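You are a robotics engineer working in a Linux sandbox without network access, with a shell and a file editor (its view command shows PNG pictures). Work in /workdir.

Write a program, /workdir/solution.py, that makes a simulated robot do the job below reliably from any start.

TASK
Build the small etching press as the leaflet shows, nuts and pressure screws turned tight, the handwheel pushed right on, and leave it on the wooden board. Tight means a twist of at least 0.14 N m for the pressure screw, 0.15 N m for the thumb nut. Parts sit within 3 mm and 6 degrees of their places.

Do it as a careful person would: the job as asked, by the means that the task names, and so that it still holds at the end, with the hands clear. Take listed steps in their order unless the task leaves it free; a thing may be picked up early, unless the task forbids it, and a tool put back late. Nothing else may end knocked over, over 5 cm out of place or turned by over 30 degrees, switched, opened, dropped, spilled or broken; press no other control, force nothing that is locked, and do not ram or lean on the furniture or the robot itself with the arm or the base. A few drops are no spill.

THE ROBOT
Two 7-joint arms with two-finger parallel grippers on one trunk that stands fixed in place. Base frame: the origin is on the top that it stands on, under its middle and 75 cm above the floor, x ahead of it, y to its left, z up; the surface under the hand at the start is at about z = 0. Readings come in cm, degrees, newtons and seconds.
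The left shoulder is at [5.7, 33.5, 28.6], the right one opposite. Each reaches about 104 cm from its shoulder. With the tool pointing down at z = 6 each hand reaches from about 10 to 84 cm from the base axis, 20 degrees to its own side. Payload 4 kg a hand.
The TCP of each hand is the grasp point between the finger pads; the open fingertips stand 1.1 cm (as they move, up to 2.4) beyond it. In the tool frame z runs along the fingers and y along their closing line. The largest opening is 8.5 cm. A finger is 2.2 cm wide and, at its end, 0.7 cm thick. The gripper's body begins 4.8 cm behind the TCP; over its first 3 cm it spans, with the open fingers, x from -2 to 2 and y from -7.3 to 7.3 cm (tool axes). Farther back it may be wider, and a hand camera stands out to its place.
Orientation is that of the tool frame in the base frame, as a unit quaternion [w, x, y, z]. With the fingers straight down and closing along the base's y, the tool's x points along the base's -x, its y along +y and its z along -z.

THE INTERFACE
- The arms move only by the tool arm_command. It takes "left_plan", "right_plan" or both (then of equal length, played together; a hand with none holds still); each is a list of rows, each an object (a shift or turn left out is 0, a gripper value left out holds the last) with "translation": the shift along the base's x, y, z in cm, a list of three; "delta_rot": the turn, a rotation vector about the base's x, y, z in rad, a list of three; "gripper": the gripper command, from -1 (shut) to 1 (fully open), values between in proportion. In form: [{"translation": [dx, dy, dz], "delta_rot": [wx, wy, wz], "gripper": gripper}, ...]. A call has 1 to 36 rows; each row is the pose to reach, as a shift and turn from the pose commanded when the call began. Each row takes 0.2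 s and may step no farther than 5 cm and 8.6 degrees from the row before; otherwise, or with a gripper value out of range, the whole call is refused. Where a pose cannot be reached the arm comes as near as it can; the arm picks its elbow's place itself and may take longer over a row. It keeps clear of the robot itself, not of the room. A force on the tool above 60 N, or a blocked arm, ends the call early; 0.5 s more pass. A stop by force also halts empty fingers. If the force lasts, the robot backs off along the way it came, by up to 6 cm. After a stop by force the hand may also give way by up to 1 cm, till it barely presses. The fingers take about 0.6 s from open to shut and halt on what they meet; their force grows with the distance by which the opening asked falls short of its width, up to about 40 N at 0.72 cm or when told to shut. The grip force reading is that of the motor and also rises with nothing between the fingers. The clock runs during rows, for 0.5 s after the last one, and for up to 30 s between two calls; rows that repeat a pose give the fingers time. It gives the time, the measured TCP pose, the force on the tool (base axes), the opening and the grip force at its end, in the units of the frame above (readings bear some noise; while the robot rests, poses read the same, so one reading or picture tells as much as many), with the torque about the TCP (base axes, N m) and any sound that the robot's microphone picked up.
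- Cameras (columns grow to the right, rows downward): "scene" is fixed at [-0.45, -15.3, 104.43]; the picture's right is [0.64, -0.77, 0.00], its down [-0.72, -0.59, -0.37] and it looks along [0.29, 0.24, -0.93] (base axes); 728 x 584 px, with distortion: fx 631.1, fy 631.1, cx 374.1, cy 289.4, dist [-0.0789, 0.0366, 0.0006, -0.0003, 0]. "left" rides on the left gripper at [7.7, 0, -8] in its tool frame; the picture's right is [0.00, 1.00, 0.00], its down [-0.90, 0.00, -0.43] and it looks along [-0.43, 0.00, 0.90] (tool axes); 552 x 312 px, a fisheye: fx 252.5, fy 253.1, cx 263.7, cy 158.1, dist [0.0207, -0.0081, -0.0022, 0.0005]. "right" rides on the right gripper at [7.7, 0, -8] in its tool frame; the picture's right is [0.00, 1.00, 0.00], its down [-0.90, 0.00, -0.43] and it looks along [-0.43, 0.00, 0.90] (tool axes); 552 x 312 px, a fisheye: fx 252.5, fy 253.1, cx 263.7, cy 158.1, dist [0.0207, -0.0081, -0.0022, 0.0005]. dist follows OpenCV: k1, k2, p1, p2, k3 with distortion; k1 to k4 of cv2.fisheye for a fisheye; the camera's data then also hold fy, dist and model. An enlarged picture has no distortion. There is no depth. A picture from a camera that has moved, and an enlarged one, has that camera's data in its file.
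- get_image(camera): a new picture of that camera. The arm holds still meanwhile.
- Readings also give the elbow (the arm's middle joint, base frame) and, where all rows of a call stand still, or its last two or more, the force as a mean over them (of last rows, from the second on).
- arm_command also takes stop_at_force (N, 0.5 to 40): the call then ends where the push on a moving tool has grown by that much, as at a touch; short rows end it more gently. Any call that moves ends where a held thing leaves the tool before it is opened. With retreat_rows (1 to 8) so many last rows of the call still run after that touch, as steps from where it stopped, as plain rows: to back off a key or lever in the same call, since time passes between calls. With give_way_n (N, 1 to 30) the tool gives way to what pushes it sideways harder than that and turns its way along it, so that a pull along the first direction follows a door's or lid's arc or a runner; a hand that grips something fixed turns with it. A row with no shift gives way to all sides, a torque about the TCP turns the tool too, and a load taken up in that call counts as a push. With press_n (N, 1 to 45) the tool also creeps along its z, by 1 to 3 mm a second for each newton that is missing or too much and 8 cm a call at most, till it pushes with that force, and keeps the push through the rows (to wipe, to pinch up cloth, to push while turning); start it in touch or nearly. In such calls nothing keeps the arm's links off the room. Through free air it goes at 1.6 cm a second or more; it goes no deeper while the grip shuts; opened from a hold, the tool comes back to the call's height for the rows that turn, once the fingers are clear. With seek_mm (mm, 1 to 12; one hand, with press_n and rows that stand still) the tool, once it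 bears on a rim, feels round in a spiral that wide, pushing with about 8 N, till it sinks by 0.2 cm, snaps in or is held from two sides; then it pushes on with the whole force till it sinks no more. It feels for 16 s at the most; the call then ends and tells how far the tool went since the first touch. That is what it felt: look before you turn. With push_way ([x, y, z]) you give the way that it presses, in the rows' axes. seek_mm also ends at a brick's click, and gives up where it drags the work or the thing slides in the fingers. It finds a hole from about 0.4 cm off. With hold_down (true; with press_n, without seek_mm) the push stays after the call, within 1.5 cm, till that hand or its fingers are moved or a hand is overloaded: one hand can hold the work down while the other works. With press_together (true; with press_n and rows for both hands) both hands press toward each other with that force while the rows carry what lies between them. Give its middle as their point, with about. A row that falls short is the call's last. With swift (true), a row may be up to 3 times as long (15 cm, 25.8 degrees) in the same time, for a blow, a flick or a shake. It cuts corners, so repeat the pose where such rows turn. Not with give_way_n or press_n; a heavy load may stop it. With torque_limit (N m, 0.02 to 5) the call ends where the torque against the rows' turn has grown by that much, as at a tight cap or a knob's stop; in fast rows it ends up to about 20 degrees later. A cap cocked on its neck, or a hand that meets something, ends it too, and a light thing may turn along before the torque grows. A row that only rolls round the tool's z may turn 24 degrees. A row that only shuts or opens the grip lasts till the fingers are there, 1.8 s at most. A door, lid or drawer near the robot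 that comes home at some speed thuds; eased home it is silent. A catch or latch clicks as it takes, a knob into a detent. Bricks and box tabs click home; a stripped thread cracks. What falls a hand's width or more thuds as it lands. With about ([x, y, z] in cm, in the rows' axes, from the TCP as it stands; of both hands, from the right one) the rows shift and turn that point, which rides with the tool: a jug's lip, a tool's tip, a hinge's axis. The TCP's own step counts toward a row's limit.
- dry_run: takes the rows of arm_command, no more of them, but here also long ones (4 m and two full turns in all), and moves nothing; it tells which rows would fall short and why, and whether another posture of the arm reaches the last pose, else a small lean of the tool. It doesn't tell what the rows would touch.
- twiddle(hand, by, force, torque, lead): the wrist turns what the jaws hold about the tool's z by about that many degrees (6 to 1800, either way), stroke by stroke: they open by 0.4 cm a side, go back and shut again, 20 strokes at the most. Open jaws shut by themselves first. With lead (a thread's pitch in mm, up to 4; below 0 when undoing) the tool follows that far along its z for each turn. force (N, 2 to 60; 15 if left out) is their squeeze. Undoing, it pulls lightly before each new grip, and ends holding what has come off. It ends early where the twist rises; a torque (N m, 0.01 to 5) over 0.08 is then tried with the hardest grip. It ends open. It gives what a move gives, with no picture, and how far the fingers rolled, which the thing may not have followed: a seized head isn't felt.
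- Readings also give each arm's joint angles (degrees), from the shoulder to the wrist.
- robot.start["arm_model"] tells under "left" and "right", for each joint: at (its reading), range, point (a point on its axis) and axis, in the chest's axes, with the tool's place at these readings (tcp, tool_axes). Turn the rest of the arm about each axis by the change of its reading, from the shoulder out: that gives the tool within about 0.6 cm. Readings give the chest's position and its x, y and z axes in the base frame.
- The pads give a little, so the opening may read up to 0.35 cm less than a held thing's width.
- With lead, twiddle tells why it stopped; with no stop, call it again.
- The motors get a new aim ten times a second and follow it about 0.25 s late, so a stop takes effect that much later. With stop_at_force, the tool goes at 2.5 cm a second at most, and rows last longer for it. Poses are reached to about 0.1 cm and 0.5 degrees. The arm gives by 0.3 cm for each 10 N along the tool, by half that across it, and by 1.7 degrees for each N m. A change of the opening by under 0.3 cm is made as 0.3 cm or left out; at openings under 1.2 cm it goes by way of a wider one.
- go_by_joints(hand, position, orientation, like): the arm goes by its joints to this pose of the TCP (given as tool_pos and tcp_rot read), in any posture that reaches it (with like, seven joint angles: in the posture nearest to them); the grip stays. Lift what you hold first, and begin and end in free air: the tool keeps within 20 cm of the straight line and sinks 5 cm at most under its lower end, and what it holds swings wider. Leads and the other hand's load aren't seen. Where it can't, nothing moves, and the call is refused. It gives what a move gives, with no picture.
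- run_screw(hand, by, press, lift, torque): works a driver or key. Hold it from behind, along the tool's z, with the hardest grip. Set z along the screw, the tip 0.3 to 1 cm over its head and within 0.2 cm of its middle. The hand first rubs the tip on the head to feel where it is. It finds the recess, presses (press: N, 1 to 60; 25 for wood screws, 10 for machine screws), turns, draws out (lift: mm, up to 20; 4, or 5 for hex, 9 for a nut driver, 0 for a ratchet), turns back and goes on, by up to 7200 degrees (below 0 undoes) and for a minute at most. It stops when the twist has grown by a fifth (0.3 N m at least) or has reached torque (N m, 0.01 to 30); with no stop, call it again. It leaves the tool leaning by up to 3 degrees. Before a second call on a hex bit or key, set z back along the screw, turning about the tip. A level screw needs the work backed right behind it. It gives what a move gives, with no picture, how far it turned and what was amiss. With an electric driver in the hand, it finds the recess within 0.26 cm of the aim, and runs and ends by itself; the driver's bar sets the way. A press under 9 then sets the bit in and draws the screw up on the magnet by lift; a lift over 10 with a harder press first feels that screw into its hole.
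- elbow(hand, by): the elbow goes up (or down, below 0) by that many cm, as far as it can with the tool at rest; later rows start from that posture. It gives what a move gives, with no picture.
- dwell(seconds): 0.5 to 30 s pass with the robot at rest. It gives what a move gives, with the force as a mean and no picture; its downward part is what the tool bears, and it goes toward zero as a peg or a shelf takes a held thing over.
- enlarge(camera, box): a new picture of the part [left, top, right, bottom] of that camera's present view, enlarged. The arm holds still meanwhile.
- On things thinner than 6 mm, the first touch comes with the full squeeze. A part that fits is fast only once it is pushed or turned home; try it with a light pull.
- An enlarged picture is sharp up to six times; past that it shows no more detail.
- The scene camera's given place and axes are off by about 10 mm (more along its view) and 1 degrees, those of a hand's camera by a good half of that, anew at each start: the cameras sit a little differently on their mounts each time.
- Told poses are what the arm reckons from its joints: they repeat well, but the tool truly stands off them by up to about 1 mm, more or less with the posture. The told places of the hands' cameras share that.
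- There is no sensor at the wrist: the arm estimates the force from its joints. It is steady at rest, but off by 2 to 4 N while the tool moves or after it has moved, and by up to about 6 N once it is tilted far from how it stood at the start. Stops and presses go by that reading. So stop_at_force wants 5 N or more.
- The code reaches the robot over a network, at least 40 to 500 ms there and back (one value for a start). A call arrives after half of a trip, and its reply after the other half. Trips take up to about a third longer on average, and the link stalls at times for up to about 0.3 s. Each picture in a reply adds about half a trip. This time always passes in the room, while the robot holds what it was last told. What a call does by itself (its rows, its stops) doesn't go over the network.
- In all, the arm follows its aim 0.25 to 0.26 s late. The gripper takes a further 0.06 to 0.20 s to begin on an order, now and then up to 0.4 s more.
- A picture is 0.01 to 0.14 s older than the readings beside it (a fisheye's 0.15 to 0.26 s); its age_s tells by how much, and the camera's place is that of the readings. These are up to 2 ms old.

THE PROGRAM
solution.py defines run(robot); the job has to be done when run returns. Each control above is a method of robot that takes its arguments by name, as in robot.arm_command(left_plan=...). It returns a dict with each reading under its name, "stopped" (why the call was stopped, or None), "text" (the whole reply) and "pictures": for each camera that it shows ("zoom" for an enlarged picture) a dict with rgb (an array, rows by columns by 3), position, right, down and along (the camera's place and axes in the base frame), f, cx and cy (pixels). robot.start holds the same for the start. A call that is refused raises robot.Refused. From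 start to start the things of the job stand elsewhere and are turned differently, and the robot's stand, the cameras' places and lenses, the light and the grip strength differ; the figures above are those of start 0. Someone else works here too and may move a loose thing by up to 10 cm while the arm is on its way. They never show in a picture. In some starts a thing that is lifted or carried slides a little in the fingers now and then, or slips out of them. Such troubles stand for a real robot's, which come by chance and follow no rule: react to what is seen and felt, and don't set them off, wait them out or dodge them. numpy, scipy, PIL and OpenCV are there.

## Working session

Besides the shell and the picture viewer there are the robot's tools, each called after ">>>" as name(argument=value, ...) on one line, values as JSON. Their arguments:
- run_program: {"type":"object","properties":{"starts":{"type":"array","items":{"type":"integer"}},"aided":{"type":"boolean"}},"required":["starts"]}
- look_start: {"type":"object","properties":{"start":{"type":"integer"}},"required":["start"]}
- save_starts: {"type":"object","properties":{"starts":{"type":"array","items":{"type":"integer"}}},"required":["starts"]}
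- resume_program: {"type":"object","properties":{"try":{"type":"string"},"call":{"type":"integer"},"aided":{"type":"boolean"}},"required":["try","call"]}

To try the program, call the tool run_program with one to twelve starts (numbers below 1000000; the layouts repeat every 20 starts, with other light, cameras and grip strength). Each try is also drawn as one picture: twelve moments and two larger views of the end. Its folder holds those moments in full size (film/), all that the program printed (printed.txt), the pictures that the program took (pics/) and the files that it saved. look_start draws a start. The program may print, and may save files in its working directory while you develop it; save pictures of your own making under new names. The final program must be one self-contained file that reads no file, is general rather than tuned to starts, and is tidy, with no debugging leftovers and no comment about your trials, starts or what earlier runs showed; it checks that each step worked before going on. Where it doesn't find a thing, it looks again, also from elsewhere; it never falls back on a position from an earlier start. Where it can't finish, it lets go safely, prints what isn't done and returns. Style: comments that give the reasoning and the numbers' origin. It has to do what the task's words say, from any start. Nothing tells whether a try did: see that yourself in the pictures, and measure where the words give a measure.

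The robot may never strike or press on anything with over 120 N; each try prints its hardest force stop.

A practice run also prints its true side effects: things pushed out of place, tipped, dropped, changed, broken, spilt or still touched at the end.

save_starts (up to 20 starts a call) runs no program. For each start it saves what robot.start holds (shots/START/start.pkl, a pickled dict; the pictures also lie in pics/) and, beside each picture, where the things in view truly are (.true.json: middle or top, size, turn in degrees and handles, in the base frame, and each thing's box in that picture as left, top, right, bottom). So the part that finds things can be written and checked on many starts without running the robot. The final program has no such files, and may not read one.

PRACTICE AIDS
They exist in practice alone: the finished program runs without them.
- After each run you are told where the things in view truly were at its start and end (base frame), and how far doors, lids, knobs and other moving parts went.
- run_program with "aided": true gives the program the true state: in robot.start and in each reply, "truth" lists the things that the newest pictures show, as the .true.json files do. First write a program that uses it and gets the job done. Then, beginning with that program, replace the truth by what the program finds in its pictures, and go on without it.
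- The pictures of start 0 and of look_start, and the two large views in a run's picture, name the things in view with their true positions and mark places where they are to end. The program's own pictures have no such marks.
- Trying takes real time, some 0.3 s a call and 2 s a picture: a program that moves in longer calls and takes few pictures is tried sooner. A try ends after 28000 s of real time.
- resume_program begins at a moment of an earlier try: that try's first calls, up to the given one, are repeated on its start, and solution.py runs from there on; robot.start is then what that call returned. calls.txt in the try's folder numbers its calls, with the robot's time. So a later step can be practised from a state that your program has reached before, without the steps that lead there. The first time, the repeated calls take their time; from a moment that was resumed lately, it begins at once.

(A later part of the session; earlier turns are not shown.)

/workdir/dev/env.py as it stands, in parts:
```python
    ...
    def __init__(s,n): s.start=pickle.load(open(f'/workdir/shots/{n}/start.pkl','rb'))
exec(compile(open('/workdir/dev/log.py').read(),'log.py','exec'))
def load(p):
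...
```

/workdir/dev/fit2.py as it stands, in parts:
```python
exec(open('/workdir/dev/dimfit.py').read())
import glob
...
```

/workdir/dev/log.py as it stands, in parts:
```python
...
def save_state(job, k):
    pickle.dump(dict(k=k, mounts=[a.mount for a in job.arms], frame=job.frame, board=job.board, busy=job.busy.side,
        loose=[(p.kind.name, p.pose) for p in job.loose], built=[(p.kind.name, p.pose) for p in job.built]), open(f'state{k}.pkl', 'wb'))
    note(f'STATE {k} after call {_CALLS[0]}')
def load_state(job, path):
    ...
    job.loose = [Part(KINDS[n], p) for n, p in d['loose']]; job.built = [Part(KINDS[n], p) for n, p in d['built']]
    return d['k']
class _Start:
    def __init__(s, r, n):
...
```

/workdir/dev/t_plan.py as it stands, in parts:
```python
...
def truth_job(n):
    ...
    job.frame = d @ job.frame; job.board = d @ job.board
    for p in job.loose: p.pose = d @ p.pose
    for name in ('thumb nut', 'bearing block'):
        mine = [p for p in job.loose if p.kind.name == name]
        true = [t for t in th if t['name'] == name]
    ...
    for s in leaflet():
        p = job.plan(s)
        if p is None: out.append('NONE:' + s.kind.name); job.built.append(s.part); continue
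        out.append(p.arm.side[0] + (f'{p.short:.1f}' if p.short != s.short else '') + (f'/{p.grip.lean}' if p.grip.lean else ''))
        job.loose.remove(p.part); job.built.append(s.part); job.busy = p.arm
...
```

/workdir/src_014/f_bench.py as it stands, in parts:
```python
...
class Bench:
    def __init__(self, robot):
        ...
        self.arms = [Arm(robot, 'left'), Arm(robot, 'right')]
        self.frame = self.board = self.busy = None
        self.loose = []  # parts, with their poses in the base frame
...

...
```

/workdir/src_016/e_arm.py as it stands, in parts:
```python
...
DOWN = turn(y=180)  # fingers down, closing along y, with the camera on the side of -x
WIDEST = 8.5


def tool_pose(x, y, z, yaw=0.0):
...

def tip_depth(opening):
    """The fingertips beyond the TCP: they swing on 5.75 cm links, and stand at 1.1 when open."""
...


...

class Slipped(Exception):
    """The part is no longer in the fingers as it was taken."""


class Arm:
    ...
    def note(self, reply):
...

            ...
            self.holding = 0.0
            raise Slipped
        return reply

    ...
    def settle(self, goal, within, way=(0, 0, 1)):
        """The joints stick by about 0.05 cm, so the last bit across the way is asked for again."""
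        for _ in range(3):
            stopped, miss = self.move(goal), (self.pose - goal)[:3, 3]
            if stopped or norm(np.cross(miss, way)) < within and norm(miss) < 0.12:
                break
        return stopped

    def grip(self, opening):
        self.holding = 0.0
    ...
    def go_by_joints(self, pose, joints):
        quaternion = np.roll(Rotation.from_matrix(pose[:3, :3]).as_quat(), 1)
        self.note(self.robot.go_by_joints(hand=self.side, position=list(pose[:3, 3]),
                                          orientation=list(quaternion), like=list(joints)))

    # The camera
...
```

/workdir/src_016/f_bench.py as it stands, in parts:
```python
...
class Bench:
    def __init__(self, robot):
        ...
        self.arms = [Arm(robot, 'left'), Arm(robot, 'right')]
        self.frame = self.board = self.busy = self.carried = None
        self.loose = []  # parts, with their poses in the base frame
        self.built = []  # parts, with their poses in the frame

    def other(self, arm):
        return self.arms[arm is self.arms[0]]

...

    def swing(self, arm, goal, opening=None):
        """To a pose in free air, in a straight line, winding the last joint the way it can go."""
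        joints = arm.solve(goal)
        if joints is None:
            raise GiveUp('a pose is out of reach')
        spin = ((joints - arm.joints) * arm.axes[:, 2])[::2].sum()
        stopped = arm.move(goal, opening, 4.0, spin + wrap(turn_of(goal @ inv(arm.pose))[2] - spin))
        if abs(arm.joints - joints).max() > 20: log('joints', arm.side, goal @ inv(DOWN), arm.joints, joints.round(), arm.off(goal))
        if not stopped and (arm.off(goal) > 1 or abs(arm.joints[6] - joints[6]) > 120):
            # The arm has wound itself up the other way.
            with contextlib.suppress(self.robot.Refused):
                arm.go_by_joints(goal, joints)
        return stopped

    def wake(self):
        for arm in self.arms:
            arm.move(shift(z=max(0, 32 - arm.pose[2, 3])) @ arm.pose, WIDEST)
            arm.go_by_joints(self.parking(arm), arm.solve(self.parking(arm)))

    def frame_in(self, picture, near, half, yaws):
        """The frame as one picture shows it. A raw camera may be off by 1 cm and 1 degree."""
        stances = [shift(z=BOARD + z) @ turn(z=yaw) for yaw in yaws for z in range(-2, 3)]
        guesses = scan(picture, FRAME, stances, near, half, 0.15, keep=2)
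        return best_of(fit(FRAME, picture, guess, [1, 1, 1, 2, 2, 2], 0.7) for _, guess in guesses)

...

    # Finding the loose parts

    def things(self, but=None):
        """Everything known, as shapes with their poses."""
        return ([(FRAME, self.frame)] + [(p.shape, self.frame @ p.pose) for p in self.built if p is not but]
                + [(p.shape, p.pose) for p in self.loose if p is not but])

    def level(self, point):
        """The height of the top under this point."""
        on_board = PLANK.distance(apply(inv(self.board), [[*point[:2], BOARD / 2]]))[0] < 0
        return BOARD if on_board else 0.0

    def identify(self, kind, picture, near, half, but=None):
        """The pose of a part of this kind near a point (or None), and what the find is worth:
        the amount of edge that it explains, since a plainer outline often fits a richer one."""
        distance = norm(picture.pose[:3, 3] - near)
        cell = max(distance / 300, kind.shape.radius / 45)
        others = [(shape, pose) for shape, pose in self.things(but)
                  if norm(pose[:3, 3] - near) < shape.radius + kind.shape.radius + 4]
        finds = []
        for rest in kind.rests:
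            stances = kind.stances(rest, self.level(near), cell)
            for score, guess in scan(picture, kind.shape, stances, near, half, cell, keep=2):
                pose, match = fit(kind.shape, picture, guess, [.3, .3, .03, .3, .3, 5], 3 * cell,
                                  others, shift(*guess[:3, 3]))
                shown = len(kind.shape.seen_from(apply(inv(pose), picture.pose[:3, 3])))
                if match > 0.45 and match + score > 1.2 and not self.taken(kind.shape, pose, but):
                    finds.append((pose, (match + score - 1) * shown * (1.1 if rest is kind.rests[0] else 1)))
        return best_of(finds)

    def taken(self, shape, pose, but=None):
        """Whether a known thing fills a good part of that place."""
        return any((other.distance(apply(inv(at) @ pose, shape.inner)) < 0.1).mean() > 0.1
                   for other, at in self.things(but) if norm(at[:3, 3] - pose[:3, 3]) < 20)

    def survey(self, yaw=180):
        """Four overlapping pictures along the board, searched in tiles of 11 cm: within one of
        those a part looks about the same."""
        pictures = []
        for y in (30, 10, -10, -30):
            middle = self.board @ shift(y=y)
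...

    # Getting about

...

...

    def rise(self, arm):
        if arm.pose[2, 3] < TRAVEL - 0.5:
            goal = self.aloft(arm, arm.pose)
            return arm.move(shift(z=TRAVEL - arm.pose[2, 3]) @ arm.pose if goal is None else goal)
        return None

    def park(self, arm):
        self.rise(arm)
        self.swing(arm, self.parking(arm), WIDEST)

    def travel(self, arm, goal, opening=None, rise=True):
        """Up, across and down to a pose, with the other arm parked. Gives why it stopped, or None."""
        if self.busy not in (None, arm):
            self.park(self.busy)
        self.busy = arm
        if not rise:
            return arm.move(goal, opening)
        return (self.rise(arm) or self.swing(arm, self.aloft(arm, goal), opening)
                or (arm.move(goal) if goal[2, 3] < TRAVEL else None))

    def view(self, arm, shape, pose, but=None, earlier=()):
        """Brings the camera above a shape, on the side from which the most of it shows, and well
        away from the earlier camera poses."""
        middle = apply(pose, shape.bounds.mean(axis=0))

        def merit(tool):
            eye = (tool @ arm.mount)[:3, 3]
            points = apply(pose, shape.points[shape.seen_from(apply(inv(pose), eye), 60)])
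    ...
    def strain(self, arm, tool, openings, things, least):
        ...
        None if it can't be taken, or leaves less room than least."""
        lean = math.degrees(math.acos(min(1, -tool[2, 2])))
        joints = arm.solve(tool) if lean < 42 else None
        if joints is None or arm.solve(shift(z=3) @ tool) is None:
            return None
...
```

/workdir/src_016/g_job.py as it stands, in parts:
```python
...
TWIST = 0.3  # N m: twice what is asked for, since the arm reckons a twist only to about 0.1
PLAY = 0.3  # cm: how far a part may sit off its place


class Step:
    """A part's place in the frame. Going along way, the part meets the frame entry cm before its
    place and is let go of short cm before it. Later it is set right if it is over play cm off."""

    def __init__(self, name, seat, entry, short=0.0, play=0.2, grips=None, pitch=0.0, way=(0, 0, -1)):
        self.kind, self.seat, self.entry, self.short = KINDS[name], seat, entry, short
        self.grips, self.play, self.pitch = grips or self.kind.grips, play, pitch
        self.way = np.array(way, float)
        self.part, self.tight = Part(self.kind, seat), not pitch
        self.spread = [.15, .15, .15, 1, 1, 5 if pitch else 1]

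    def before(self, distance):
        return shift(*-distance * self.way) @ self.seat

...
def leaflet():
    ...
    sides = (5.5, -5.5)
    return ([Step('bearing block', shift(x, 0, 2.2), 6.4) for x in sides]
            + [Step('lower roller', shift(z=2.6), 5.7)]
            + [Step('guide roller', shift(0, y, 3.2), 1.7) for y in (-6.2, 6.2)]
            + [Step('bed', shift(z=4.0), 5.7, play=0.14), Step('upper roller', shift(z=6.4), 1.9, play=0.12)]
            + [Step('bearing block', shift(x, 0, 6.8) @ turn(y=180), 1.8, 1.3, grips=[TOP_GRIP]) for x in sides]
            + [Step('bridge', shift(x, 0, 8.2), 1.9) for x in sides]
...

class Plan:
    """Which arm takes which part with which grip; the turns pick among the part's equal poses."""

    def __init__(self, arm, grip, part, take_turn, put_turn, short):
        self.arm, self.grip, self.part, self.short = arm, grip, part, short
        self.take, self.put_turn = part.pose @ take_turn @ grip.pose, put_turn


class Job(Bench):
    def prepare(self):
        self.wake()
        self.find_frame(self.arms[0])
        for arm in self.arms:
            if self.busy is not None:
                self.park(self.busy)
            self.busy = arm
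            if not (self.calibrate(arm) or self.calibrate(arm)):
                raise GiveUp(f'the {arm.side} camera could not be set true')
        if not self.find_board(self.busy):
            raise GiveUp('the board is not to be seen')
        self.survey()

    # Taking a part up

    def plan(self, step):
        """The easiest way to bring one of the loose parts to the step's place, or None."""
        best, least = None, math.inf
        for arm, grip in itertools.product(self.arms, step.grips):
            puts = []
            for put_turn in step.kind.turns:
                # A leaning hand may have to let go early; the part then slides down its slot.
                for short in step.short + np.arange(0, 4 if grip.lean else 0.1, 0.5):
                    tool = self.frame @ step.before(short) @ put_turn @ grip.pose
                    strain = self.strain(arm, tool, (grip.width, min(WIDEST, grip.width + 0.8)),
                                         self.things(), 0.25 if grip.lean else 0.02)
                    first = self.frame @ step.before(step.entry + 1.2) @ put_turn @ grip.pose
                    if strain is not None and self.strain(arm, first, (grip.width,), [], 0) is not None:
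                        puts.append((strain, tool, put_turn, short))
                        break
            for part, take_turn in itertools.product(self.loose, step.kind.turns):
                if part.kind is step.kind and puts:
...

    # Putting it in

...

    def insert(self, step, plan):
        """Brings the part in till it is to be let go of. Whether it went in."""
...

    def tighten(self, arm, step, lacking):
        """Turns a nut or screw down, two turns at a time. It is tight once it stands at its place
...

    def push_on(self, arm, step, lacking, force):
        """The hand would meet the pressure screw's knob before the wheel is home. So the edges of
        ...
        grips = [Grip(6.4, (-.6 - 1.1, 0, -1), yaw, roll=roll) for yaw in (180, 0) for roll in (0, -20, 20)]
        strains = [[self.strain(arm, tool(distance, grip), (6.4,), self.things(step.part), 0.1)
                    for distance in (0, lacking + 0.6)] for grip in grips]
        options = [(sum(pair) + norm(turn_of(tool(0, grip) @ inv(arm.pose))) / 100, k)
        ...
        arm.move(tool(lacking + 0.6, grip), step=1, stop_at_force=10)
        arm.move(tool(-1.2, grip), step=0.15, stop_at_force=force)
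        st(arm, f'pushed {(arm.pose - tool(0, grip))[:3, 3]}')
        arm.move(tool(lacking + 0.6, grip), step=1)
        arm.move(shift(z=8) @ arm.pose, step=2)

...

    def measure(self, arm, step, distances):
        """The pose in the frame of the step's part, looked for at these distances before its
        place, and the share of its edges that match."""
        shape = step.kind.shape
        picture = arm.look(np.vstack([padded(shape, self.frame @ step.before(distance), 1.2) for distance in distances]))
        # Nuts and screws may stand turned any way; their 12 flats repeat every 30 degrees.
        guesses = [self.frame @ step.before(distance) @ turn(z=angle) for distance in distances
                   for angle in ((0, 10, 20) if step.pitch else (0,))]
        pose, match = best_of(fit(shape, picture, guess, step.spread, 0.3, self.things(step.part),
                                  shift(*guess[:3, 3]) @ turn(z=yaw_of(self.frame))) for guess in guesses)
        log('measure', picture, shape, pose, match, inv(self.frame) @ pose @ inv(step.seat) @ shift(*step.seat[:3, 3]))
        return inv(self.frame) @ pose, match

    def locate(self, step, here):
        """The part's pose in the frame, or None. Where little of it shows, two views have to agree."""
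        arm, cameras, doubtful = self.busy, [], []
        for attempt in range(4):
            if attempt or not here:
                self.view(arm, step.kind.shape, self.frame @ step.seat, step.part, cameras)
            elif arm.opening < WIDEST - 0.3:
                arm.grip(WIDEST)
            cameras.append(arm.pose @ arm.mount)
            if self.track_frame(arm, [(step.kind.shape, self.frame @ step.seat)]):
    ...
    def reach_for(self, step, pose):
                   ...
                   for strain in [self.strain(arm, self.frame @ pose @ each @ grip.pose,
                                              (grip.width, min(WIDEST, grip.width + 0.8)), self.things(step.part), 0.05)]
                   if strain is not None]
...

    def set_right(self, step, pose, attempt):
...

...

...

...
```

```bash
cd /workdir && python3 - <<'EOF'
import sys; sys.path.insert(0,'/workdir/dev')
from sub import sub
# ---- arm
sub('e_arm.py', '''class Slipped(Exception):
    """The part is no longer in the fingers as it was taken."""
''', '''class Mishap(Exception):
    """A part has slipped or a move went wrong; the step is begun again."""
''')
sub('e_arm.py', "            raise Slipped\n", "            raise Mishap('a part slipped')\n")
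sub('e_arm.py', '''        """The joints stick by about 0.05 cm, so the last bit across the way is asked for again."""
        for _ in range(3):
            stopped, miss = self.move(goal), (self.pose - goal)[:3, 3]
            if stopped or norm(np.cross(miss, way)) < within and norm(miss) < 0.12:
                break
        return stopped
''', '''        """The joints stick by about 0.05 cm, so the last bit across the way is asked for again.
        Whether the tool got near the pose at all."""
        for _ in range(3):
            stopped, miss = self.move(goal), (self.pose - goal)[:3, 3]
            if stopped or norm(np.cross(miss, way)) < within and norm(miss) < 0.12:
                break
        return not stopped and self.off(goal) < 0.7
''')
sub('e_arm.py', '''        quaternion = np.roll(Rotation.from_matrix(pose[:3, :3]).as_quat(), 1)
        self.note(self.robot.go_by_joints(hand=self.side, position=list(pose[:3, 3]),
                                          orientation=list(quaternion), like=list(joints)))
''', '''        """Whether the robot found a way."""
        quaternion = np.roll(Rotation.from_matrix(pose[:3, :3]).as_quat(), 1)
        try:
            self.note(self.robot.go_by_joints(hand=self.side, position=list(pose[:3, 3]),
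                                              orientation=list(quaternion), like=list(joints)))
        except self.robot.Refused:
            return False
        return True
''')
# ---- bench
sub('f_bench.py', '''        self.built = []  # parts, with their poses in the frame
''', '''        self.built = []  # parts, with their poses in the frame
        self.holders = []  # the kind that each is for, and its pose
        self.phantoms = []  # places where a close look did not bear out a find
''')
s=open('src/f_bench.py').read()
a=s.index('    def swing('); b=s.index('    def frame_in(')
s=s[:a]+'''    def swing(self, arm, goal, opening=None):
        """To a pose in free air, in a straight line, winding the last joint the way it can go."""
        joints = None if goal is None else arm.solve(goal)
        if joints is None:
            raise Mishap('a pose is out of reach')
        spin = ((joints - arm.joints) * arm.axes[:, 2])[::2].sum()
        if arm.move(goal, opening, 4.0, spin + wrap(turn_of(goal @ inv(arm.pose))[2] - spin)):
            raise Mishap('the way is blocked')
        # The robot shares each turn among its joints. Left so, the elbow wanders round by and by
        # till a joint is at its end.
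        if arm.off(goal) > 1 or abs(arm.joints - joints).max() > 20:
            if arm.off(goal) > 1 or abs(arm.joints - joints).max() > 70: log('joints', arm.side, goal @ inv(DOWN), arm.joints, joints.round(), arm.off(goal))
            if not arm.go_by_joints(goal, joints):
                arm.note(self.robot.elbow(hand=arm.side, by=20))
                arm.move(goal)

    def wake(self):
        for arm in self.arms:
            arm.move(shift(z=max(0, 32 - arm.pose[2, 3])) @ arm.pose, WIDEST)
            if not arm.go_by_joints(self.parking(arm), arm.solve(self.parking(arm))):
                self.park(arm)

'''+s[b:]
a=s.index('    # Finding the loose parts'); b=s.index('    # Getting about')
s=s[:a]+'''    # Finding the loose parts

    def things(self, but=None):
        """The frame and the parts, as shapes with their poses."""
        return ([(FRAME, self.frame)] + [(p.shape, self.frame @ p.pose) for p in self.built if p is not but]
                + [(p.shape, p.pose) for p in self.loose if p is not but])

    def obstacles(self, but=None):
        return self.things(but) + [(kind.holder, pose) for kind, pose in self.holders]

    def level(self, point):
        """The height of the board or the table under this point."""
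        on_board = PLANK.distance(apply(inv(self.board), [[*point[:2], BOARD / 2]]))[0] < 0
        return BOARD if on_board else 0.0

    def floor(self, point):
        """The height on which a part would lie there: between the cheeks, the base or the bed."""
        x, y, _ = abs(apply(inv(self.frame), point))
        if x > 5 or y > 9:
            return self.level(point)
        return BOARD + (4.6 if any(part.shape is BED for part in self.built) else 0.8)

    def rests(self, kind, near):
        """How a part may lie near this point. The holders are known after the first look round."""
        if not self.holders:
            return kind.stowed
        in_holder = any(each is kind and norm((pose[:3, 3] - near)[:2]) < 9 for each, pose in self.holders)
        return kind.stowed * in_holder + kind.rests

    def taken(self, shape, pose, but=None):
        """Whether a known thing fills a good part of that place."""
        def within(inner, inner_pose, outer, outer_pose, margin):
            return (norm((inner_pose - outer_pose)[:3, 3]) < 20 and
                    (outer.distance(apply(inv(outer_pose) @ inner_pose, inner.inner)) < margin).mean() > 0.1)

        return (any(within(shape, pose, *thing, 0.1) for thing in self.things(but))
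                or any(within(kind.holder, at, shape, pose, -0.05) for kind, at in self.holders))

    def identify(self, kind, picture, near, half, but=None):
        """The pose of a part of this kind near a point (or None), and what the find is worth:
        the amount of edge that it explains, since a plainer outline often fits a richer one."""
        cell = max(norm(picture.pose[:3, 3] - near) / 300, kind.shape.radius / 45)
        others = [(shape, pose) for shape, pose in self.things(but)
                  if norm(pose[:3, 3] - near) < shape.radius + kind.shape.radius + 4]
        finds = []
        for number, rest in enumerate(self.rests(kind, near)):
            stances = kind.stances(rest, self.floor(near), cell)
            for score, guess in scan(picture, kind.shape, stances, near, half, cell, keep=2):
                pivot = shift(*apply(guess, kind.shape.bounds.mean(axis=0)))
                pose, match = fit(kind.shape, picture, guess, [.3, .3, .03, .3, .3, 5], 3 * cell, others, pivot)
                likely = 1.1 if number == 0 else 1
                if 0.3 < match < 0.65 and self.holders:
                    # A part that has fallen may lean on a holder.
                    tipped = fit(kind.shape, picture, pose, [.5, .5, .4, 12, 12, 8], 0.6, others, pivot)
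                    if tipped[1] > max(0.75, match + 0.15):
                        (pose, match), likely = tipped, 0.8
                shown = len(kind.shape.seen_from(apply(inv(pose), picture.pose[:3, 3])))
                if match > 0.45 and match + score > 1.2 and not self.taken(kind.shape, pose, but):
                    finds.append((pose, (match + score - 1) * shown * likely))
        return best_of(finds)

    def missing(self, kind):
        return kind.count - sum(part.kind is kind for part in self.built + self.loose)

    def overview(self, x, y, yaw):
        """A picture of 32 by 32 cm round this point of the board, and the middles of six tiles of
        11 cm in it: within one of those a part looks about the same."""
        middle = self.board @ shift(x, y)
        above = shift(*middle[:2, 3], 30) @ turn(z=yaw_of(middle) + yaw) @ DOWN @ shift(3)
        arm = min(self.arms, key=lambda arm: norm(above[:2, 3] - arm.shoulder[:2]) + 15 * (arm is not self.busy))
        self.travel(arm, self.raised(arm, above, 0), WIDEST)
        picture = arm.look(apply(middle, box((-16, 16), (-16, 16), (0, 1))))
        log('survey', picture)
        return [(picture, tile) for tile in apply(middle, box((-11, 0, 11), (-5.5, 5.5), (0,)))]

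    def search(self, kind, tiles):
        """Adds what is missing of this kind to the loose parts, as far as the tiles show it."""
        cell, guesses = max(0.12, kind.shape.radius / 35), []
        for picture, tile in tiles:
            for level in {self.level(tile), self.floor(tile)}:
                stances = [pose for rest in self.rests(kind, tile) for pose in kind.stances(rest, level, cell)]
                guesses += [(score, pose[:3, 3], picture)
                            for score, pose in scan(picture, kind.shape, stances, tile, 6, cell)
                            if score > 0.55 and not any(norm(pose[:3, 3] - spot) < 1 for spot in self.phantoms)
                            and not self.taken(kind.shape, shift(z=0.1) @ pose)]
        guesses.sort(key=lambda guess: -guess[0])
        finds = [self.identify(kind, picture, near, 2) for _, near, picture in guesses[:3 * self.missing(kind) + 3]]
        for pose, worth in sorted(finds, key=lambda found: -found[1]):
            if self.missing(kind) and worth and not self.taken(kind.shape, pose):
                self.loose.append(Part(kind, pose))
        log('search', kind.name, self.missing(kind), *[p.pose for p in self.loose if p.kind is kind])

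    def survey(self):
        """Looks for the loose parts till all are found: on the board, there again from the other
        side, and on the table round it."""
        self.loose, along = [], (33, 11, -11, -33)
        for spots in ([(0, y, 180) for y in along], [(0, y, 0) for y in along[::-1]],
                      [(0, 55, 180)] + [(-22, y, 180) for y in along] + [(0, -55, 180)]):
            tiles = [tile for spot in spots for tile in self.overview(*spot)]
            for kind in filter(self.missing, KINDS.values()):
                self.search(kind, tiles)
            self.holders = self.holders or [(part.kind, part.pose @ inv(part.kind.stowed[0]))
                                            for part in self.loose if part.kind.holder]
            if not any(map(self.missing, KINDS.values())):
                return
        self.phantoms = []

'''+s[b:]
a=s.index('    def rise('); b=s.index('    def view(')
s=s[:a]+'''    def rise(self, arm):
        if arm.pose[2, 3] < TRAVEL - 0.5:
            goal = self.aloft(arm, arm.pose)
            if arm.move(shift(z=TRAVEL - arm.pose[2, 3]) @ arm.pose if goal is None else goal):
                raise Mishap('the way up is blocked')

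    def park(self, arm):
        self.rise(arm)
        self.swing(arm, self.parking(arm), WIDEST)

    def reach(self, arm, goal, opening=None):
        """Up, across and down to a pose."""
        if goal is None:
            raise Mishap('a place is out of reach')
        self.rise(arm)
        self.swing(arm, self.aloft(arm, goal), opening)
        if goal[2, 3] < TRAVEL and arm.move(goal):
            raise Mishap('the way down is blocked')

    def travel(self, arm, goal, opening=None):
        """The same, with the other arm parked."""
        if self.busy not in (None, arm):
            self.park(self.busy)
        self.busy = arm
        self.reach(arm, goal, opening)

'''+s[b:]
open('src/f_bench.py','w').write(s)
sub('f_bench.py', '''        lean = math.degrees(math.acos(min(1, -tool[2, 2])))
        joints = arm.solve(tool) if lean < 42 else None
''', '''        lean = lean_of(tool)
        joints = arm.solve(tool) if lean < MOST_LEAN else None
''')
sub('e_arm.py', '''def tip_depth(''', '''def lean_of(tool):
    return tilt_of(tool @ DOWN)


def tip_depth(''')
sub('e_arm.py', "WIDEST = 8.5\n", "WIDEST = 8.5\nMOST_LEAN = 56  # degrees: two such leans more than tip a part onto its next side\n")
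EOF
```

```text
(no output)
```

```bash
cd /workdir && python3 - <<'EOF'
import sys; sys.path.insert(0,'/workdir/dev')
from sub import sub
sub('f_bench.py', '''    def rests(self, kind, near):
        """How a part may lie near this point. The holders are known after the first look round."""''', '''    def rests(self, kind, near, half):
        """How a part may lie in a square. The holders are known after the first look round."""''')
sub('f_bench.py', "norm((pose[:3, 3] - near)[:2]) < 9 for each", "abs(pose[:2, 3] - near[:2]).max() < half for each")
sub('f_bench.py', "enumerate(self.rests(kind, near)):", "enumerate(self.rests(kind, near, half)):")
sub('f_bench.py', "self.rests(kind, tile) for", "self.rests(kind, tile, 6) for")
sub('f_bench.py', "self.taken(kind.shape, shift(z=0.1) @ pose)]", "self.taken(kind.shape, pose)]")
s=open('src/g_job.py').read()
a=s.index('class Step:'); b=s.index('    def before(')
s=s[:a]+'''class Step:
    """A part's place, in the frame's axes. Going along way, the part meets a rim entry cm before
    its place and is let go of short cm before it, or up to early cm sooner if the hand has no room.
    Later it is set right if it is over play cm off."""

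    def __init__(self, name, seat, entry, short=0.0, early=0.0, play=0.2, grips=None, pitch=0.0, way=(0, 0, -1)):
        self.kind, self.seat, self.entry, self.short, self.early = KINDS[name], seat, entry, short, early
        self.grips, self.play, self.pitch = grips or self.kind.grips, play, pitch
        self.way, self.sideways = np.array(way, float), not way[2]
        self.part, self.tight = Part(self.kind, seat), not pitch
        self.spread = [.15, .15, .15, 1, 1, 5 if pitch else 1]

'''+s[b:]
s=s.replace("shift(x, 0, 2.2), 6.4) for x", "shift(x, 0, 2.2), 6.4, early=3.5) for x")
s=s.replace("Step('upper roller', shift(z=6.4), 1.9, play=0.12)", "Step('upper roller', shift(z=6.4), 1.9, play=0.3)")
s=s.replace("shift(x, 0, 6.8) @ turn(y=180), 1.8", "shift(x, 0, 6.8) @ UPSIDE_DOWN, 1.8")
a=s.index('class Plan:'); b=s.index('    # Putting it in')
s=s[:a]+'''class Plan:
    """Which arm takes which part with which grip to a step's place, and how early it lets go.
    The tool's pose is take when it takes the part; put_turn picks among the equal places."""

    def __init__(self, step, arm, grip, part, take, put_turn, short):
        self.step, self.arm, self.grip, self.part = step, arm, grip, part
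        self.take, self.put_turn, self.short = take, put_turn, short


class Job(Bench):
    def __init__(self, robot):
        super().__init__(robot)
        self.carried = None  # the plan of the part in the hand
        self.barred = []  # tool poses short of which the fingers met something

    def prepare(self):
        self.wake()
        self.find_frame(self.arms[0])
        for arm in self.arms:
            if self.busy is not None:
                self.park(self.busy)
            self.busy = arm
            if not (self.calibrate(arm) or self.calibrate(arm)):
                raise GiveUp(f'the {arm.side} camera could not be set true')
        if not self.find_board(self.busy):
            raise GiveUp('the board is not to be seen')
        self.survey()

    # Choosing what to do

    def takes(self, arm, grip, part):
        """The tool's poses in which it can take the part, each after its strain."""
        tools = [part.pose @ each @ grip.pose for each in part.kind.turns]
        strains = [self.strain(arm, tool, (grip.width, min(WIDEST, grip.width + SLACK)), self.obstacles(part), 0.05)
                   for tool in tools]
        return [(strain, tool) for strain, tool in zip(strains, tools)
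                if strain is not None and all(norm(tool - other) > 0.3 for other in self.barred)]

    def puts(self, arm, grip, step, part):
        """The tool's poses in which it can let go at the step's place, with what leads to them."""
        found = []
        for put_turn in step.kind.turns:
            def tool(distance):
                return self.frame @ step.before(distance) @ put_turn @ grip.pose

            if self.strain(arm, tool(step.entry + 1.2), (grip.width,), [], 0) is None:
                continue
            for short in step.short + np.arange(0, step.early + 0.1, 0.5):
                # A hand that leans in the frame gets more room, since it is judged less well.
                strain = self.strain(arm, tool(short), (grip.width, min(WIDEST, grip.width + 0.8)),
                                     self.obstacles(part), 0.25 if step.early and grip.lean else 0.02)
                if strain is not None:
                    found.append((strain, tool(short), put_turn, short))
                    break
        return found

    def plan(self, step, parts):
        """The easiest way to bring one of these parts to the step's place, or None."""
        best, least = None, math.inf
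        for arm, grip in itertools.product(self.arms, step.grips):
            puts = self.puts(arm, grip, step, parts[0]) if parts else []
            for part in parts if puts else []:
                for (strain, take), (more, put, put_turn, short) in itertools.product(self.takes(arm, grip, part), puts):
                    # Turning costs time, and swings a long part about.
                    cost = (strain + more + 0.7 * (arm is not self.busy)
                            + norm(turn_of(put @ inv(take))) / 1000 * (2 + step.kind.shape.radius))
                    if cost < least:
                        best, least = Plan(step, arm, grip, part, take, put_turn, short), cost
        if best: log('plan', step.kind.name, least, best.arm.side, best.take @ inv(DOWN), best.short)
        return best

    def places(self, part, rest):
        """Where the part can be laid down in this rest: in an empty holder, or on a free spot of
        the board. Its own yaw comes last, since it was of no use so."""
        kind = part.kind
        if kind.holder and rest is kind.stowed[0]:
            return [pose @ each @ rest for other, pose in self.holders for each in (UPRIGHT, HALF_ROUND)
                    if other is kind and not self.taken(kind.shape, pose @ rest)]
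        spots = apply(self.board, box(range(-10, 11, 2), range(-34, 35, 2), (0.5,)))
        gaps = np.min([shape.distance(apply(inv(pose), spots)) for shape, pose in self.obstacles(part)], axis=0)
        gaps -= kind.shape.radius
        merits = np.minimum(gaps, 5) - np.linalg.norm(spots - part.pose[:3, 3], axis=1) / 20
        return [shift(*spots[k, :2], BOARD) @ turn(z=yaw_of(part.pose @ inv(rest)) + yaw) @ rest
                for k in np.argsort(-merits)[:16:5] if gaps[k] > 1 for yaw in (90, -90, 45, -45, 135, -135, 180, 0)]

    def detour(self, step, part):
        """A plan to lay a part down again that lies the wrong way up or in a tight place, or None.
        Held with the hand leaning one way and let go with it leaning the other, it tips over by
        a quarter turn; so one that lies upside down takes two detours."""
        kind = part.kind

        def askew(pose):
            return round(kind.askew(pose, step.seat) / 90)

        def lean(pose, grip):
            return min(lean_of(pose @ each @ grip.pose) for each in kind.turns)

        for rest in sorted(kind.stowed * bool(kind.holder) + kind.rests, key=askew):
            if askew(rest) > askew(part.pose):
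                break
            leans = {grip: max(lean(part.pose, grip), lean(rest, grip)) for grip in kind.pinches}
            grips = sorted((grip for grip in leans if leans[grip] < MOST_LEAN),
                           key=lambda grip: leans[grip] - 40 * grip.past)
            grips = [grip for grip in grips if any(self.takes(arm, grip, part) for arm in self.arms)]
            for place in self.places(part, rest) if grips else []:
                entry = kind.holder.corners[:, 2].max() if kind.holder and rest is kind.stowed[0] else 0.5
                for grip in grips[:24]:
                    plan = self.plan(Step(kind.name, inv(self.frame) @ place, entry, grips=[grip]), [part])
                    if plan:
                        return plan
        return None

    def choose(self, step):
        """The next plan toward the step: straight to its place if a part lies fit for that."""
        parts = sorted((part for part in self.loose if part.kind is step.kind),
                       key=lambda part: part.kind.askew(part.pose, step.seat))
        return self.plan(step, parts) or next(filter(None, (self.detour(step, part) for part in parts)), None)

    # Taking a part up

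    def fetch(self, plan):
        """Looks closely at the plan's part and takes it up. Whether it is in the hand."""
        arm, part, grip = plan.arm, plan.part, plan.grip
        self.travel(arm, self.raised(arm, plan.take, 7), WIDEST)
        picture = arm.look(padded(part.shape, part.pose, 1.5))
        pose, _ = self.identify(part.kind, picture, part.pose[:3, 3], 1.5, part)
        if pose is None:
            log('gone', picture)
            self.phantoms.append(part.pose[:3, 3])
            self.survey()
            return False
        log('take', picture, part.shape, pose)
        part.pose = pose
        take = min((pose @ each @ grip.pose for each in part.kind.turns),
                   key=lambda tool: norm(turn_of(tool @ inv(plan.take))))
        # A part that lies otherwise than was thought needs a new plan.
        if norm(turn_of(take @ inv(plan.take))) > 15 or norm((take - plan.take)[:3, 3]) > 0.8:
            return False
        if not self.take(arm, take, grip, SLACK):
            return False
        self.loose.remove(part)
        self.carried, plan.take = plan, take
        arm.move(shift(z=3) @ arm.pose, step=1)
        return True

    def take(self, arm, tool, grip, slack):
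        """Down round the part, with the fingers that much wider, and shut. Whether they have it."""
        opening = min(WIDEST, grip.width + slack)
        if not arm.move(shift(z=4) @ tool, opening) and arm.settle(shift(z=2.5) @ tool, 0.08):
            arm.move(tool, step=1, stop_at_force=10)
        if arm.pose[2, 3] > tool[2, 3] + 0.3:
            self.barred.append(tool)
        elif abs(arm.grip(0) - grip.width) < 0.25:
            st(arm, 'shut')
            arm.holding = grip.width
            return True
        st(arm, 'missed')
        arm.grip(opening)
        arm.move(shift(z=4) @ arm.pose, step=1)
        return False

    def let_go(self, arm, width):
        """The fingers first stay close for a moment, so that a roller comes to rest between them."""
        for slack in (0.35, 0.8):
            arm.grip(min(WIDEST, width + slack))
        arm.move(shift(z=max(5, 14 - arm.pose[2, 3])) @ arm.pose, step=1.5)

    def put_back(self):
        """Sets the part in the hand down where it came from."""
        plan, self.carried = self.carried, None
        self.travel(plan.arm, shift(z=4) @ plan.take)
        plan.arm.move(plan.take, step=0.5, stop_at_force=8)
        self.let_go(plan.arm, plan.grip.width + 0.4)
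        self.loose.append(plan.part)

'''+s[b:]
a=s.index('    def insert('); b=s.index('    def tighten(')
s=s[:a]+'''    @contextlib.contextmanager
    def backed(self, arm):
        """The hub may take more force than the 22 N at which the press slides on the board. So the
        other hand's shut fingers stand against the far end of the shaft, 6.8 cm from the middle,
        leaning clear of the screw's knob. Gives the force with which the wheel may be pushed."""
        helper = self.other(arm)
        stop = self.frame @ Grip(0, (6.8 + 1.03, 0, 5.9), 180, -20).pose
        away = self.frame[:3, 0]
        if self.strain(helper, shift(*away) @ stop, (0,), self.obstacles(), 0.3) is None:
            yield 20
            return
        self.reach(helper, shift(*away, ) @ shift(z=9) @ stop, 0)
        helper.move(shift(*away) @ stop, step=1.5, stop_at_force=12)
        helper.move(shift(*-0.25 * away) @ stop, step=0.15, stop_at_force=6)
        st(helper, f'backed {(helper.pose - stop)[:3, 3]}')
        try:
            yield 35
        finally:
            st(helper, 'after')
            helper.move(shift(*away) @ stop, step=0.5)
            self.park(helper)

    def insert(self, plan, in_frame):
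        """Brings the part in till it is to be let go of. Whether it went in."""
        step, arm, held, frame = plan.step, plan.arm, inv(plan.grip.pose), self.frame

        def tool(distance):
            return frame @ step.before(distance) @ plan.put_turn @ inv(held)

        def lacking():
            return step.lacking(inv(frame) @ arm.pose @ held)

        def push(force):
            # A thread or a hub is only felt once the arm has given by about 0.4.
            end = plan.short - (0.4 if step.pitch or step.sideways else 0)
            pace = dict(step=0.15 if step.pitch or step.sideways else 0.3, stop_at_force=force)
            arm.move(tool(end), **pace)
            st(arm, f'in {lacking():.2f}')
            # In by half its way, or by 0.35 cm, a part is past the rim that it could have met;
            # the shaft's tip tapers for 0.4 cm more.
            if lacking() > step.entry - min(0.35, (step.entry - plan.short) / 2) - 0.4 * step.sideways:
                arm.play([{}] * 3, press_n=8, seek_mm=2, push_way=list(way))
                arm.move(shift(*way * (lacking() - end)) @ arm.pose, **pace)
                st(arm, f'sought {lacking():.2f}')

        # Level with its shaft, the wheel would be hidden by the pressure screw's knob.
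        hover = shift(z=5 if step.sideways else 0.3)
        self.travel(arm, hover @ tool(step.entry + 1.2))
        for _ in range(4):
            held, before = self.in_hand(arm, step.kind.shape, held), frame
            if held is None or norm(turn_of(held @ plan.grip.pose)) > 20:
                return False
            if in_frame:
                frame = self.aim(arm, step, [(step.kind.shape, arm.pose @ held)])
            if norm((frame - before)[:3, 3]) > 1:
                self.travel(arm, hover @ tool(step.entry + 1.2))
                continue
            way = frame[:3, :3] @ step.way
            for distance in (0.9, 0.5):
                arm.move(tool(step.entry + distance))
            if not arm.settle(tool(step.entry + 0.2), 0.025, way):
                return False
            log('off', (arm.pose - tool(step.entry + 0.2))[:3, 3], turn_of(arm.pose @ inv(tool(0))))
            with self.backed(arm) if step.sideways else contextlib.nullcontext(8) as force:
                push(force)
            if lacking() < plan.short + (0.18 if step.pitch else 0.5 if step.sideways else 0.35):
                return True
            # A part that sticks fast would take the press along, so it is left to be pushed home.
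            if arm.move(tool(step.entry + 1.2), step=0.4, stop_at_force=14) and lacking() < step.entry - 0.2:
                return True
            arm.move(hover @ tool(step.entry + 1.2))
        return False

    def press_down(self, arm, step):
        """An upper block drops the last bit by itself, and may hang on its journal; a bridge may jam
        on its studs. The shut fingers press it home, a little outward to miss the roller's barrel."""
        top = apply(self.frame, step.seat[:3, 3] * (1.05, 1, 1))
        top[2] += step.kind.shape.bounds[:, 2].max() + tip_depth(0)
        tools = [tool_pose(*top, yaw_of(self.frame) + yaw) for yaw in (90, -90)]
        tool = min((tool for tool in tools if arm.solve(tool) is not None),
                   key=lambda tool: norm(turn_of(tool @ inv(arm.pose))))
        if norm(turn_of(tool @ inv(arm.pose))) > 30:
            self.travel(arm, shift(z=5) @ tool, 0)
        arm.move(shift(z=2.5) @ tool, 0)
        arm.move(shift(z=-0.5) @ tool, step=0.4, stop_at_force=10)
        st(arm, f'pressed {arm.pose[2, 3] - top[2]:.2f}')
        arm.move(shift(z=5) @ tool, step=1.5)

'''+s[b:]
s=s.replace('shift(*away, ) @ shift(z=9) @ stop','shift(*away + (0, 0, 9)) @ stop')
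s=s.replace('''    def push_on(self, arm, step, lacking, force):''','''    def push_on(self, arm, step, lacking):''')
s=s.replace('''self.things(step.part), 0.1)
                    for distance in (0, lacking''','''self.obstacles(step.part), 0.1)
                    for distance in (0, lacking''')
s=s.replace('''        arm.move(tool(-1.2, grip), step=0.15, stop_at_force=force)
        st(arm, f'pushed {(arm.pose - tool(0, grip))[:3, 3]}')
        arm.move(tool(lacking + 0.6, grip), step=1)
''','''        with self.backed(arm) as force:
            arm.move(tool(-1.2, grip), step=0.15, stop_at_force=force)
            st(arm, f'pushed {(arm.pose - tool(0, grip))[:3, 3]}')
            arm.move(tool(lacking + 0.6, grip), step=1)
''')
s=s.replace("PLAY = 0.3  # cm: how far a part may sit off its place\n","SLACK = 1.2  # cm: how much wider than a part the fingers come down round it\n")
a=s.index('    def measure('); b=s.index('    def locate(')
s=s[:a]+'''    def measure(self, arm, step, distances):
        """The pose in the frame of the step's part, looked for at these distances before its
        place, and the share of its edges that match."""
        shape, seat = step.kind.shape, self.frame @ step.seat
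        picture = arm.look(np.vstack([padded(shape, self.frame @ step.before(distance), 1.2) for distance in distances]))

        def fitted(guesses):
            return best_of(fit(shape, picture, guess, step.spread, 0.3, self.things(step.part),
                               shift(*guess[:3, 3]) @ turn(z=yaw_of(self.frame))) for guess in guesses)

        # Nuts and screws may stand turned any way; their 12 flats repeat every 30 degrees.
        pose, match = fitted(self.frame @ step.before(distance) @ turn(z=angle) for distance in distances
                             for angle in ((0, 10, 20) if step.pitch else (0,)))
        if shape in (BED, GUIDE_ROLLER, UPPER_ROLLER):
            # These have room to roll or slide.
            found = scan(picture, shape, [shift(*-seat[:2, 3]) @ seat], seat[:3, 3], 3 if shape is BED else 1, 0.08)
            aside, better = fitted(guess for _, guess in found)
            pose, match = (aside, better) if better > match + 0.03 else (pose, match)
        log('measure', picture, shape, pose, match, inv(self.frame) @ pose @ inv(step.seat) @ shift(*step.seat[:3, 3]))
        return inv(self.frame) @ pose, match

'''+s[b:]
s=s.replace("min(WIDEST, grip.width + 0.8)), self.things(step.part), 0.05)]","min(WIDEST, grip.width + 0.8)), self.obstacles(step.part), 0.05)]")
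s=s.replace("def set_right(self, step, pose, attempt):","def set_right(self, step, pose):")
s=s.replace("self.push_on(self.busy, step, lacking, 17 + 7 * attempt)","self.push_on(self.busy, step, lacking)")
s=s.replace("        elif step.grips[0] is TOP_GRIP:\n","        elif step.grips[0] is TOP_GRIP or step.kind.shape is BRIDGE:\n")
a=s.index('    def check(')
s=s[:a]+'''    def check(self, step, here=True):
        """Sees that the part sits at its place, and sets it right if it is a little off. Whether
        it is in the frame at all."""
        for attempt in range(5):
            pose = self.locate(step, here and not step.sideways)
            if pose is None:
                return False
            # One view gives a height to about 0.1 cm and a tilt to about 1 degree.
            aside = norm(np.cross((pose - step.seat)[:3, 3], step.way))
            errors = aside - step.play, step.lacking(pose) - 0.17, (step.kind.askew(pose, step.seat) - 3.5) / 20
            if step.tight and max(errors) < (0.1 if attempt > 1 else 0):
                return True
            self.set_right(step, pose)
            here = True
        raise GiveUp(f'a {step.kind.name} does not go home')

    def attempt(self, step):
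        """Moves one part, into the frame or on a detour. Whether the step is done."""
        plan = self.choose(step)
        if plan is None:
            self.barred = []
            self.survey()
            return False
        if not self.fetch(plan):
            return False
        if not self.insert(plan, plan.step is step):
            self.put_back()
            return False
        self.carried = None
        if plan.step.pitch:
            step.tight = self.tighten(plan.arm, step, step.short)
        self.let_go(plan.arm, plan.grip.width)
        if plan.step is not step:
            self.loose.append(Part(step.kind, self.frame @ plan.step.seat))
            return False
        if plan.grip is TOP_GRIP:
            self.press_down(plan.arm, step)
        if self.check(step):
            return True
        self.survey()
        return False

    def recover(self, step):
        """After a mishap: sets down what is still held, and looks where the parts are.
        Whether the step's part has fallen into its place."""
        arm = self.busy
        if self.carried and arm.grip(0) > 0.3:
            self.put_back()
        self.carried = None
        if norm((arm.pose - self.frame)[:2, 3]) < 12 and self.check(step, here=False):
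            return True
        self.survey()
        return False

    def do(self, step):
        if step.sideways:
            self.find_flats(step)
        troubled = False
        for _ in range(14):
            try:
                if self.recover(step) if troubled else self.attempt(step):
                    self.built.append(step.part)
                    return
                troubled = False
            except Mishap as mishap:
                st(self.busy, f'MISHAP {mishap}')
                troubled = True
        raise GiveUp(f'a {step.kind.name} could not be put in')
'''
open('src/g_job.py','w').write(s)
sub('f_bench.py', "self.frame = self.board = self.busy = self.carried = None", "self.frame = self.board = self.busy = None")
s=open('dev/log.py').read()
s=s.replace("loose=[(p.kind.name","holders=[(k.name, p) for k, p in job.holders], loose=[(p.kind.name")
s=s.replace("    return d['k']\n","""    job.holders = [(KINDS[n], p) for n, p in d.get('holders', [])]
    if not job.holders:
        d0 = pickle.load(open(path[:path.rindex('state')] + 'state0.pkl', 'rb'))
        job.holders = [(KINDS[n], p @ inv(KINDS[n].stowed[0])) for n, p in d0['loose'] if KINDS[n].holder]
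    return d['k']
""")
open('dev/log.py','w').write(s)
s=open('dev/t_plan.py').read()
s=s.replace("p = job.plan(s)","p = job.choose(s)").replace("    for p in job.loose: p.pose = d @ p.pose\n","    for p in job.loose: p.pose = d @ p.pose\n    job.holders = [(k, d @ p) for k, p in job.holders]\n")
s=s.replace("out.append(p.arm.side[0] +","out.append(p.arm.side[0] + ('' if p.step is s else '!DETOUR') +")
open('dev/t_plan.py','w').write(s)
EOF
ls /tmp/state0.pkl; time python3 dev/t_plan.py 0 1 4 9 10 3
```

```text
/tmp/state0.pkl
0 [31.814 11.11 ] r r r l r l l l/180 l/180 l l l l l l l l l
1 [26.814  1.11 ] r r r r r r l l/180 l/180 l r r r r r l l l
4 [31.814 -3.89 ] r r r r r r l l/180 l/180 l r r r r r r r l
9 [26.814 16.11 ] r r1.5/-20 r l r l l l/180 r/180 r r r r r r r r r
10 [31.814 16.11 ] r r r l l l l l/180 l/180 l l l l l l l l r
3 [31.814  1.11 ] r r r r r r l l/180 l/180 l r r r r r l r l
real	2m21.204s
user	4m7.678s
sys	0m0.560s
```

```bash
cd /workdir && cat > dev/t_detour.py <<'EOF'
src=open('/workdir/dev/t_plan.py').read().split("if __name__")[0]; exec(src)
n=int(sys.argv[1]); rng=np.random.default_rng(int(sys.argv[2]))
steps=leaflet()
for k, rest in ((0,2),(0,3),(0,1),(7,2),(7,3),(9,1),(11,1),(11,2),(15,0),(15,1),(17,2),(3,0),(0,0)):
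    job=truth_job(n); job.busy=job.arms[0]
    for s in steps[:k]:
        cands=[p for p in job.loose if p.kind is s.kind and s.kind.askew(p.pose,s.seat)<45]; job.loose.remove(cands[0]); job.built.append(s.part)
    s=steps[k]; kind=s.kind
    mine=[p for p in job.loose if p.kind is kind]; origin=min(mine,key=lambda p:kind.askew(p.pose,s.seat)).pose[:3,3]
    for p in mine: job.loose.remove(p)
    while True:
        xy=origin[:2]+rng.uniform(-7,7,2)
        pose=shift(*xy,job.level(xy))@turn(z=rng.uniform(0,360))@kind.rests[rest]
        if min(sh.distance(apply(inv(at)@pose,kind.shape.points)).min() for sh,at in job.obstacles())>0.2: break
    job.loose.append(Part(kind,pose)); out=[]; t=time.time()
    for _ in range(5):
        p=job.choose(s)
        if p is None: out.append('NONE'); break
        if p.step is s: out.append('direct '+p.arm.side[0]); break
        put=job.frame@p.step.seat
        out.append(f'{p.arm.side[0]} w{p.grip.width} past{p.grip.past} lean {lean_of(p.take):.0f}/{lean_of(put@p.put_turn@p.grip.pose):.0f} -> {put[:2,3].round(0)} askew {kind.askew(put,s.seat):.0f};')
        job.loose.remove(p.part); job.loose.append(Part(kind,put)); job.busy=p.arm
    print(kind.name,rest,xy.round(0),*out,f'{time.time()-t:.0f}s',flush=True)
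EOF
export OMP_NUM_THREADS=1 OPENBLAS_NUM_THREADS=1; (timeout 550 python3 dev/t_detour.py 0 1 > /tmp/d0.txt 2>&1 & timeout 550 python3 dev/t_detour.py 1 2 > /tmp/d1.txt 2>&1; wait); cat /tmp/d0.txt /tmp/d1.txt
```

```text
bearing block 2 [29. 23.] r w3.2 past0.1 lean 0/0 -> [29. 25.] askew 90; l w3.2 past0.4 lean 0/0 -> [29. 25.] askew 90; r w3.2 past-0.15 lean 50/40 -> [29. 27.] askew 0; direct r 24s
bearing block 3 [27. 24.] r w1.65 past0.4 lean 0/0 -> [27. 25.] askew 90; r w1.65 past0.4 lean 0/0 -> [27. 25.] askew 90; r w1.65 past-0.15 lean 45/45 -> [27. 25.] askew 0; direct r 41s
bearing block 1 [16. 29.] r w1.65 past0.1 lean 35/55 -> [23. 27.] askew 90; r w1.65 past0.4 lean 0/0 -> [23. 25.] askew 90; r w1.65 past0.4 lean 0/0 -> [23. 25.] askew 90; r w1.65 past-0.15 lean 40/50 -> [23. 27.] askew 0; direct r 35s
bearing block 2 [20.  1.] l w3.2 past-0.15 lean 40/50 -> [31. -3.] askew 0; direct l 6s
bearing block 3 [22. -9.] r w1.65 past0.4 lean 0/0 -> [23. -3.] askew 90; l w1.65 past0.4 lean 0/0 -> [23. -3.] askew 90; l w1.65 past0.4 lean 0/0 -> [23. -3.] askew 90; l w1.65 past0.4 lean 0/0 -> [23. -3.] askew 90; r w1.65 past0.4 lean 0/0 -> [23. -3.] askew 90; 87s
bridge 1 [ 51. -15.] NONE 8s
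thumb nut 1 [ 37. -26.] l w2.03 past0.4 lean 0/0 -> [ 37. -25.] askew 180; l w2.03 past0.4 lean 0/0 -> [ 37. -25.] askew 180; l w2.03 past0.4 lean 0/0 -> [ 37. -25.] askew 180; l w2.03 past0.4 lean 0/0 -> [ 37. -25.] askew 180; l w2.03 past0.4 lean 0/0 -> [ 37. -25.] askew 180; 183s
thumb nut 2 [ 40. -27.] r w2.03 past0.4 lean 0/0 -> [ 39. -25.] askew 90; r w2.03 past0.4 lean 0/0 -> [ 39. -25.] askew 90; r w2.03 past-0.15 lean 45/45 -> [ 39. -25.] askew 0; direct r 58s
pressure screw 0 [ 28. -24.] NONE 19s
pressure screw 1 [ 37. -13.] l w2.9 past0.4 lean 45/45 -> [ 32. -18.] askew 0; direct l 5s
handwheel 2 [ 21. -28.] l w8.0 past0.1 lean 45/45 -> [ 24. -21.] askew 0; direct l 7s
guide roller 0 [32. 47.] NONE 3s
bearing block 0 [21. 26.] direct r 1s
bearing block 2 [14. 13.] r w3.2 past0.4 lean 0/0 -> [18. 15.] askew 90; r w3.2 past-0.15 lean 45/45 -> [18. 17.] askew 0; direct r 14s
bearing block 3 [12. 17.] r w1.65 past0.4 lean 0/0 -> [18. 15.] askew 90; r w1.65 past0.4 lean 0/0 -> [18. 15.] askew 90; r w1.65 past0.4 lean 0/0 -> [18. 15.] askew 90; r w1.65 past-0.15 lean 40/50 -> [18. 15.] askew 0; direct r 99s
bearing block 1 [13.  9.] l w3.2 past-0.15 lean 40/50 -> [38.  9.] askew 90; l w3.2 past-0.15 lean 45/45 -> [38.  9.] askew 0; direct l 9s
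bearing block 2 [ 20. -13.] l w3.2 past0.4 lean 0/0 -> [ 20. -13.] askew 90; l w3.2 past-0.15 lean 45/45 -> [ 20. -13.] askew 0; direct l 11s
bearing block 3 [ 17. -11.] l w1.65 past0.4 lean 0/0 -> [ 18. -13.] askew 90; l w1.65 past0.4 lean 0/0 -> [ 18. -13.] askew 90; l w1.65 past0.4 lean 0/0 -> [ 18. -13.] askew 90; l w1.65 past0.4 lean 0/0 -> [ 18. -13.] askew 90; l w1.65 past0.4 lean 0/0 -> [ 18. -13.] askew 90; 79s
bridge 1 [ 42. -22.] NONE 14s
thumb nut 1 [ 34. -36.] r w2.03 past0.4 lean 0/0 -> [ 34. -35.] askew 180; r w2.03 past0.4 lean 0/0 -> [ 34. -35.] askew 180; r w2.03 past0.4 lean 0/0 -> [ 34. -35.] askew 180; r w2.03 past0.4 lean 0/0 -> [ 34. -35.] askew 180; r w2.03 past0.4 lean 0/0 -> [ 34. -35.] askew 180; 130s
thumb nut 2 [ 35. -26.] l w2.03 past0.4 lean 0/0 -> [ 34. -25.] askew 90; r w2.03 past-0.15 lean 45/45 -> [ 34. -25.] askew 0; direct r 13s
pressure screw 0 [ 24. -22.] l w2.9 past-0.15 lean 35/50 -> [ 27. -28.] askew 0; direct l 12s
pressure screw 1 [ 30. -33.] NONE 26s
handwheel 2 [ 13. -37.] NONE 19s
guide roller 0 [21. 41.] NONE 2s
bearing block 0 [22. 14.] direct r 1s
```

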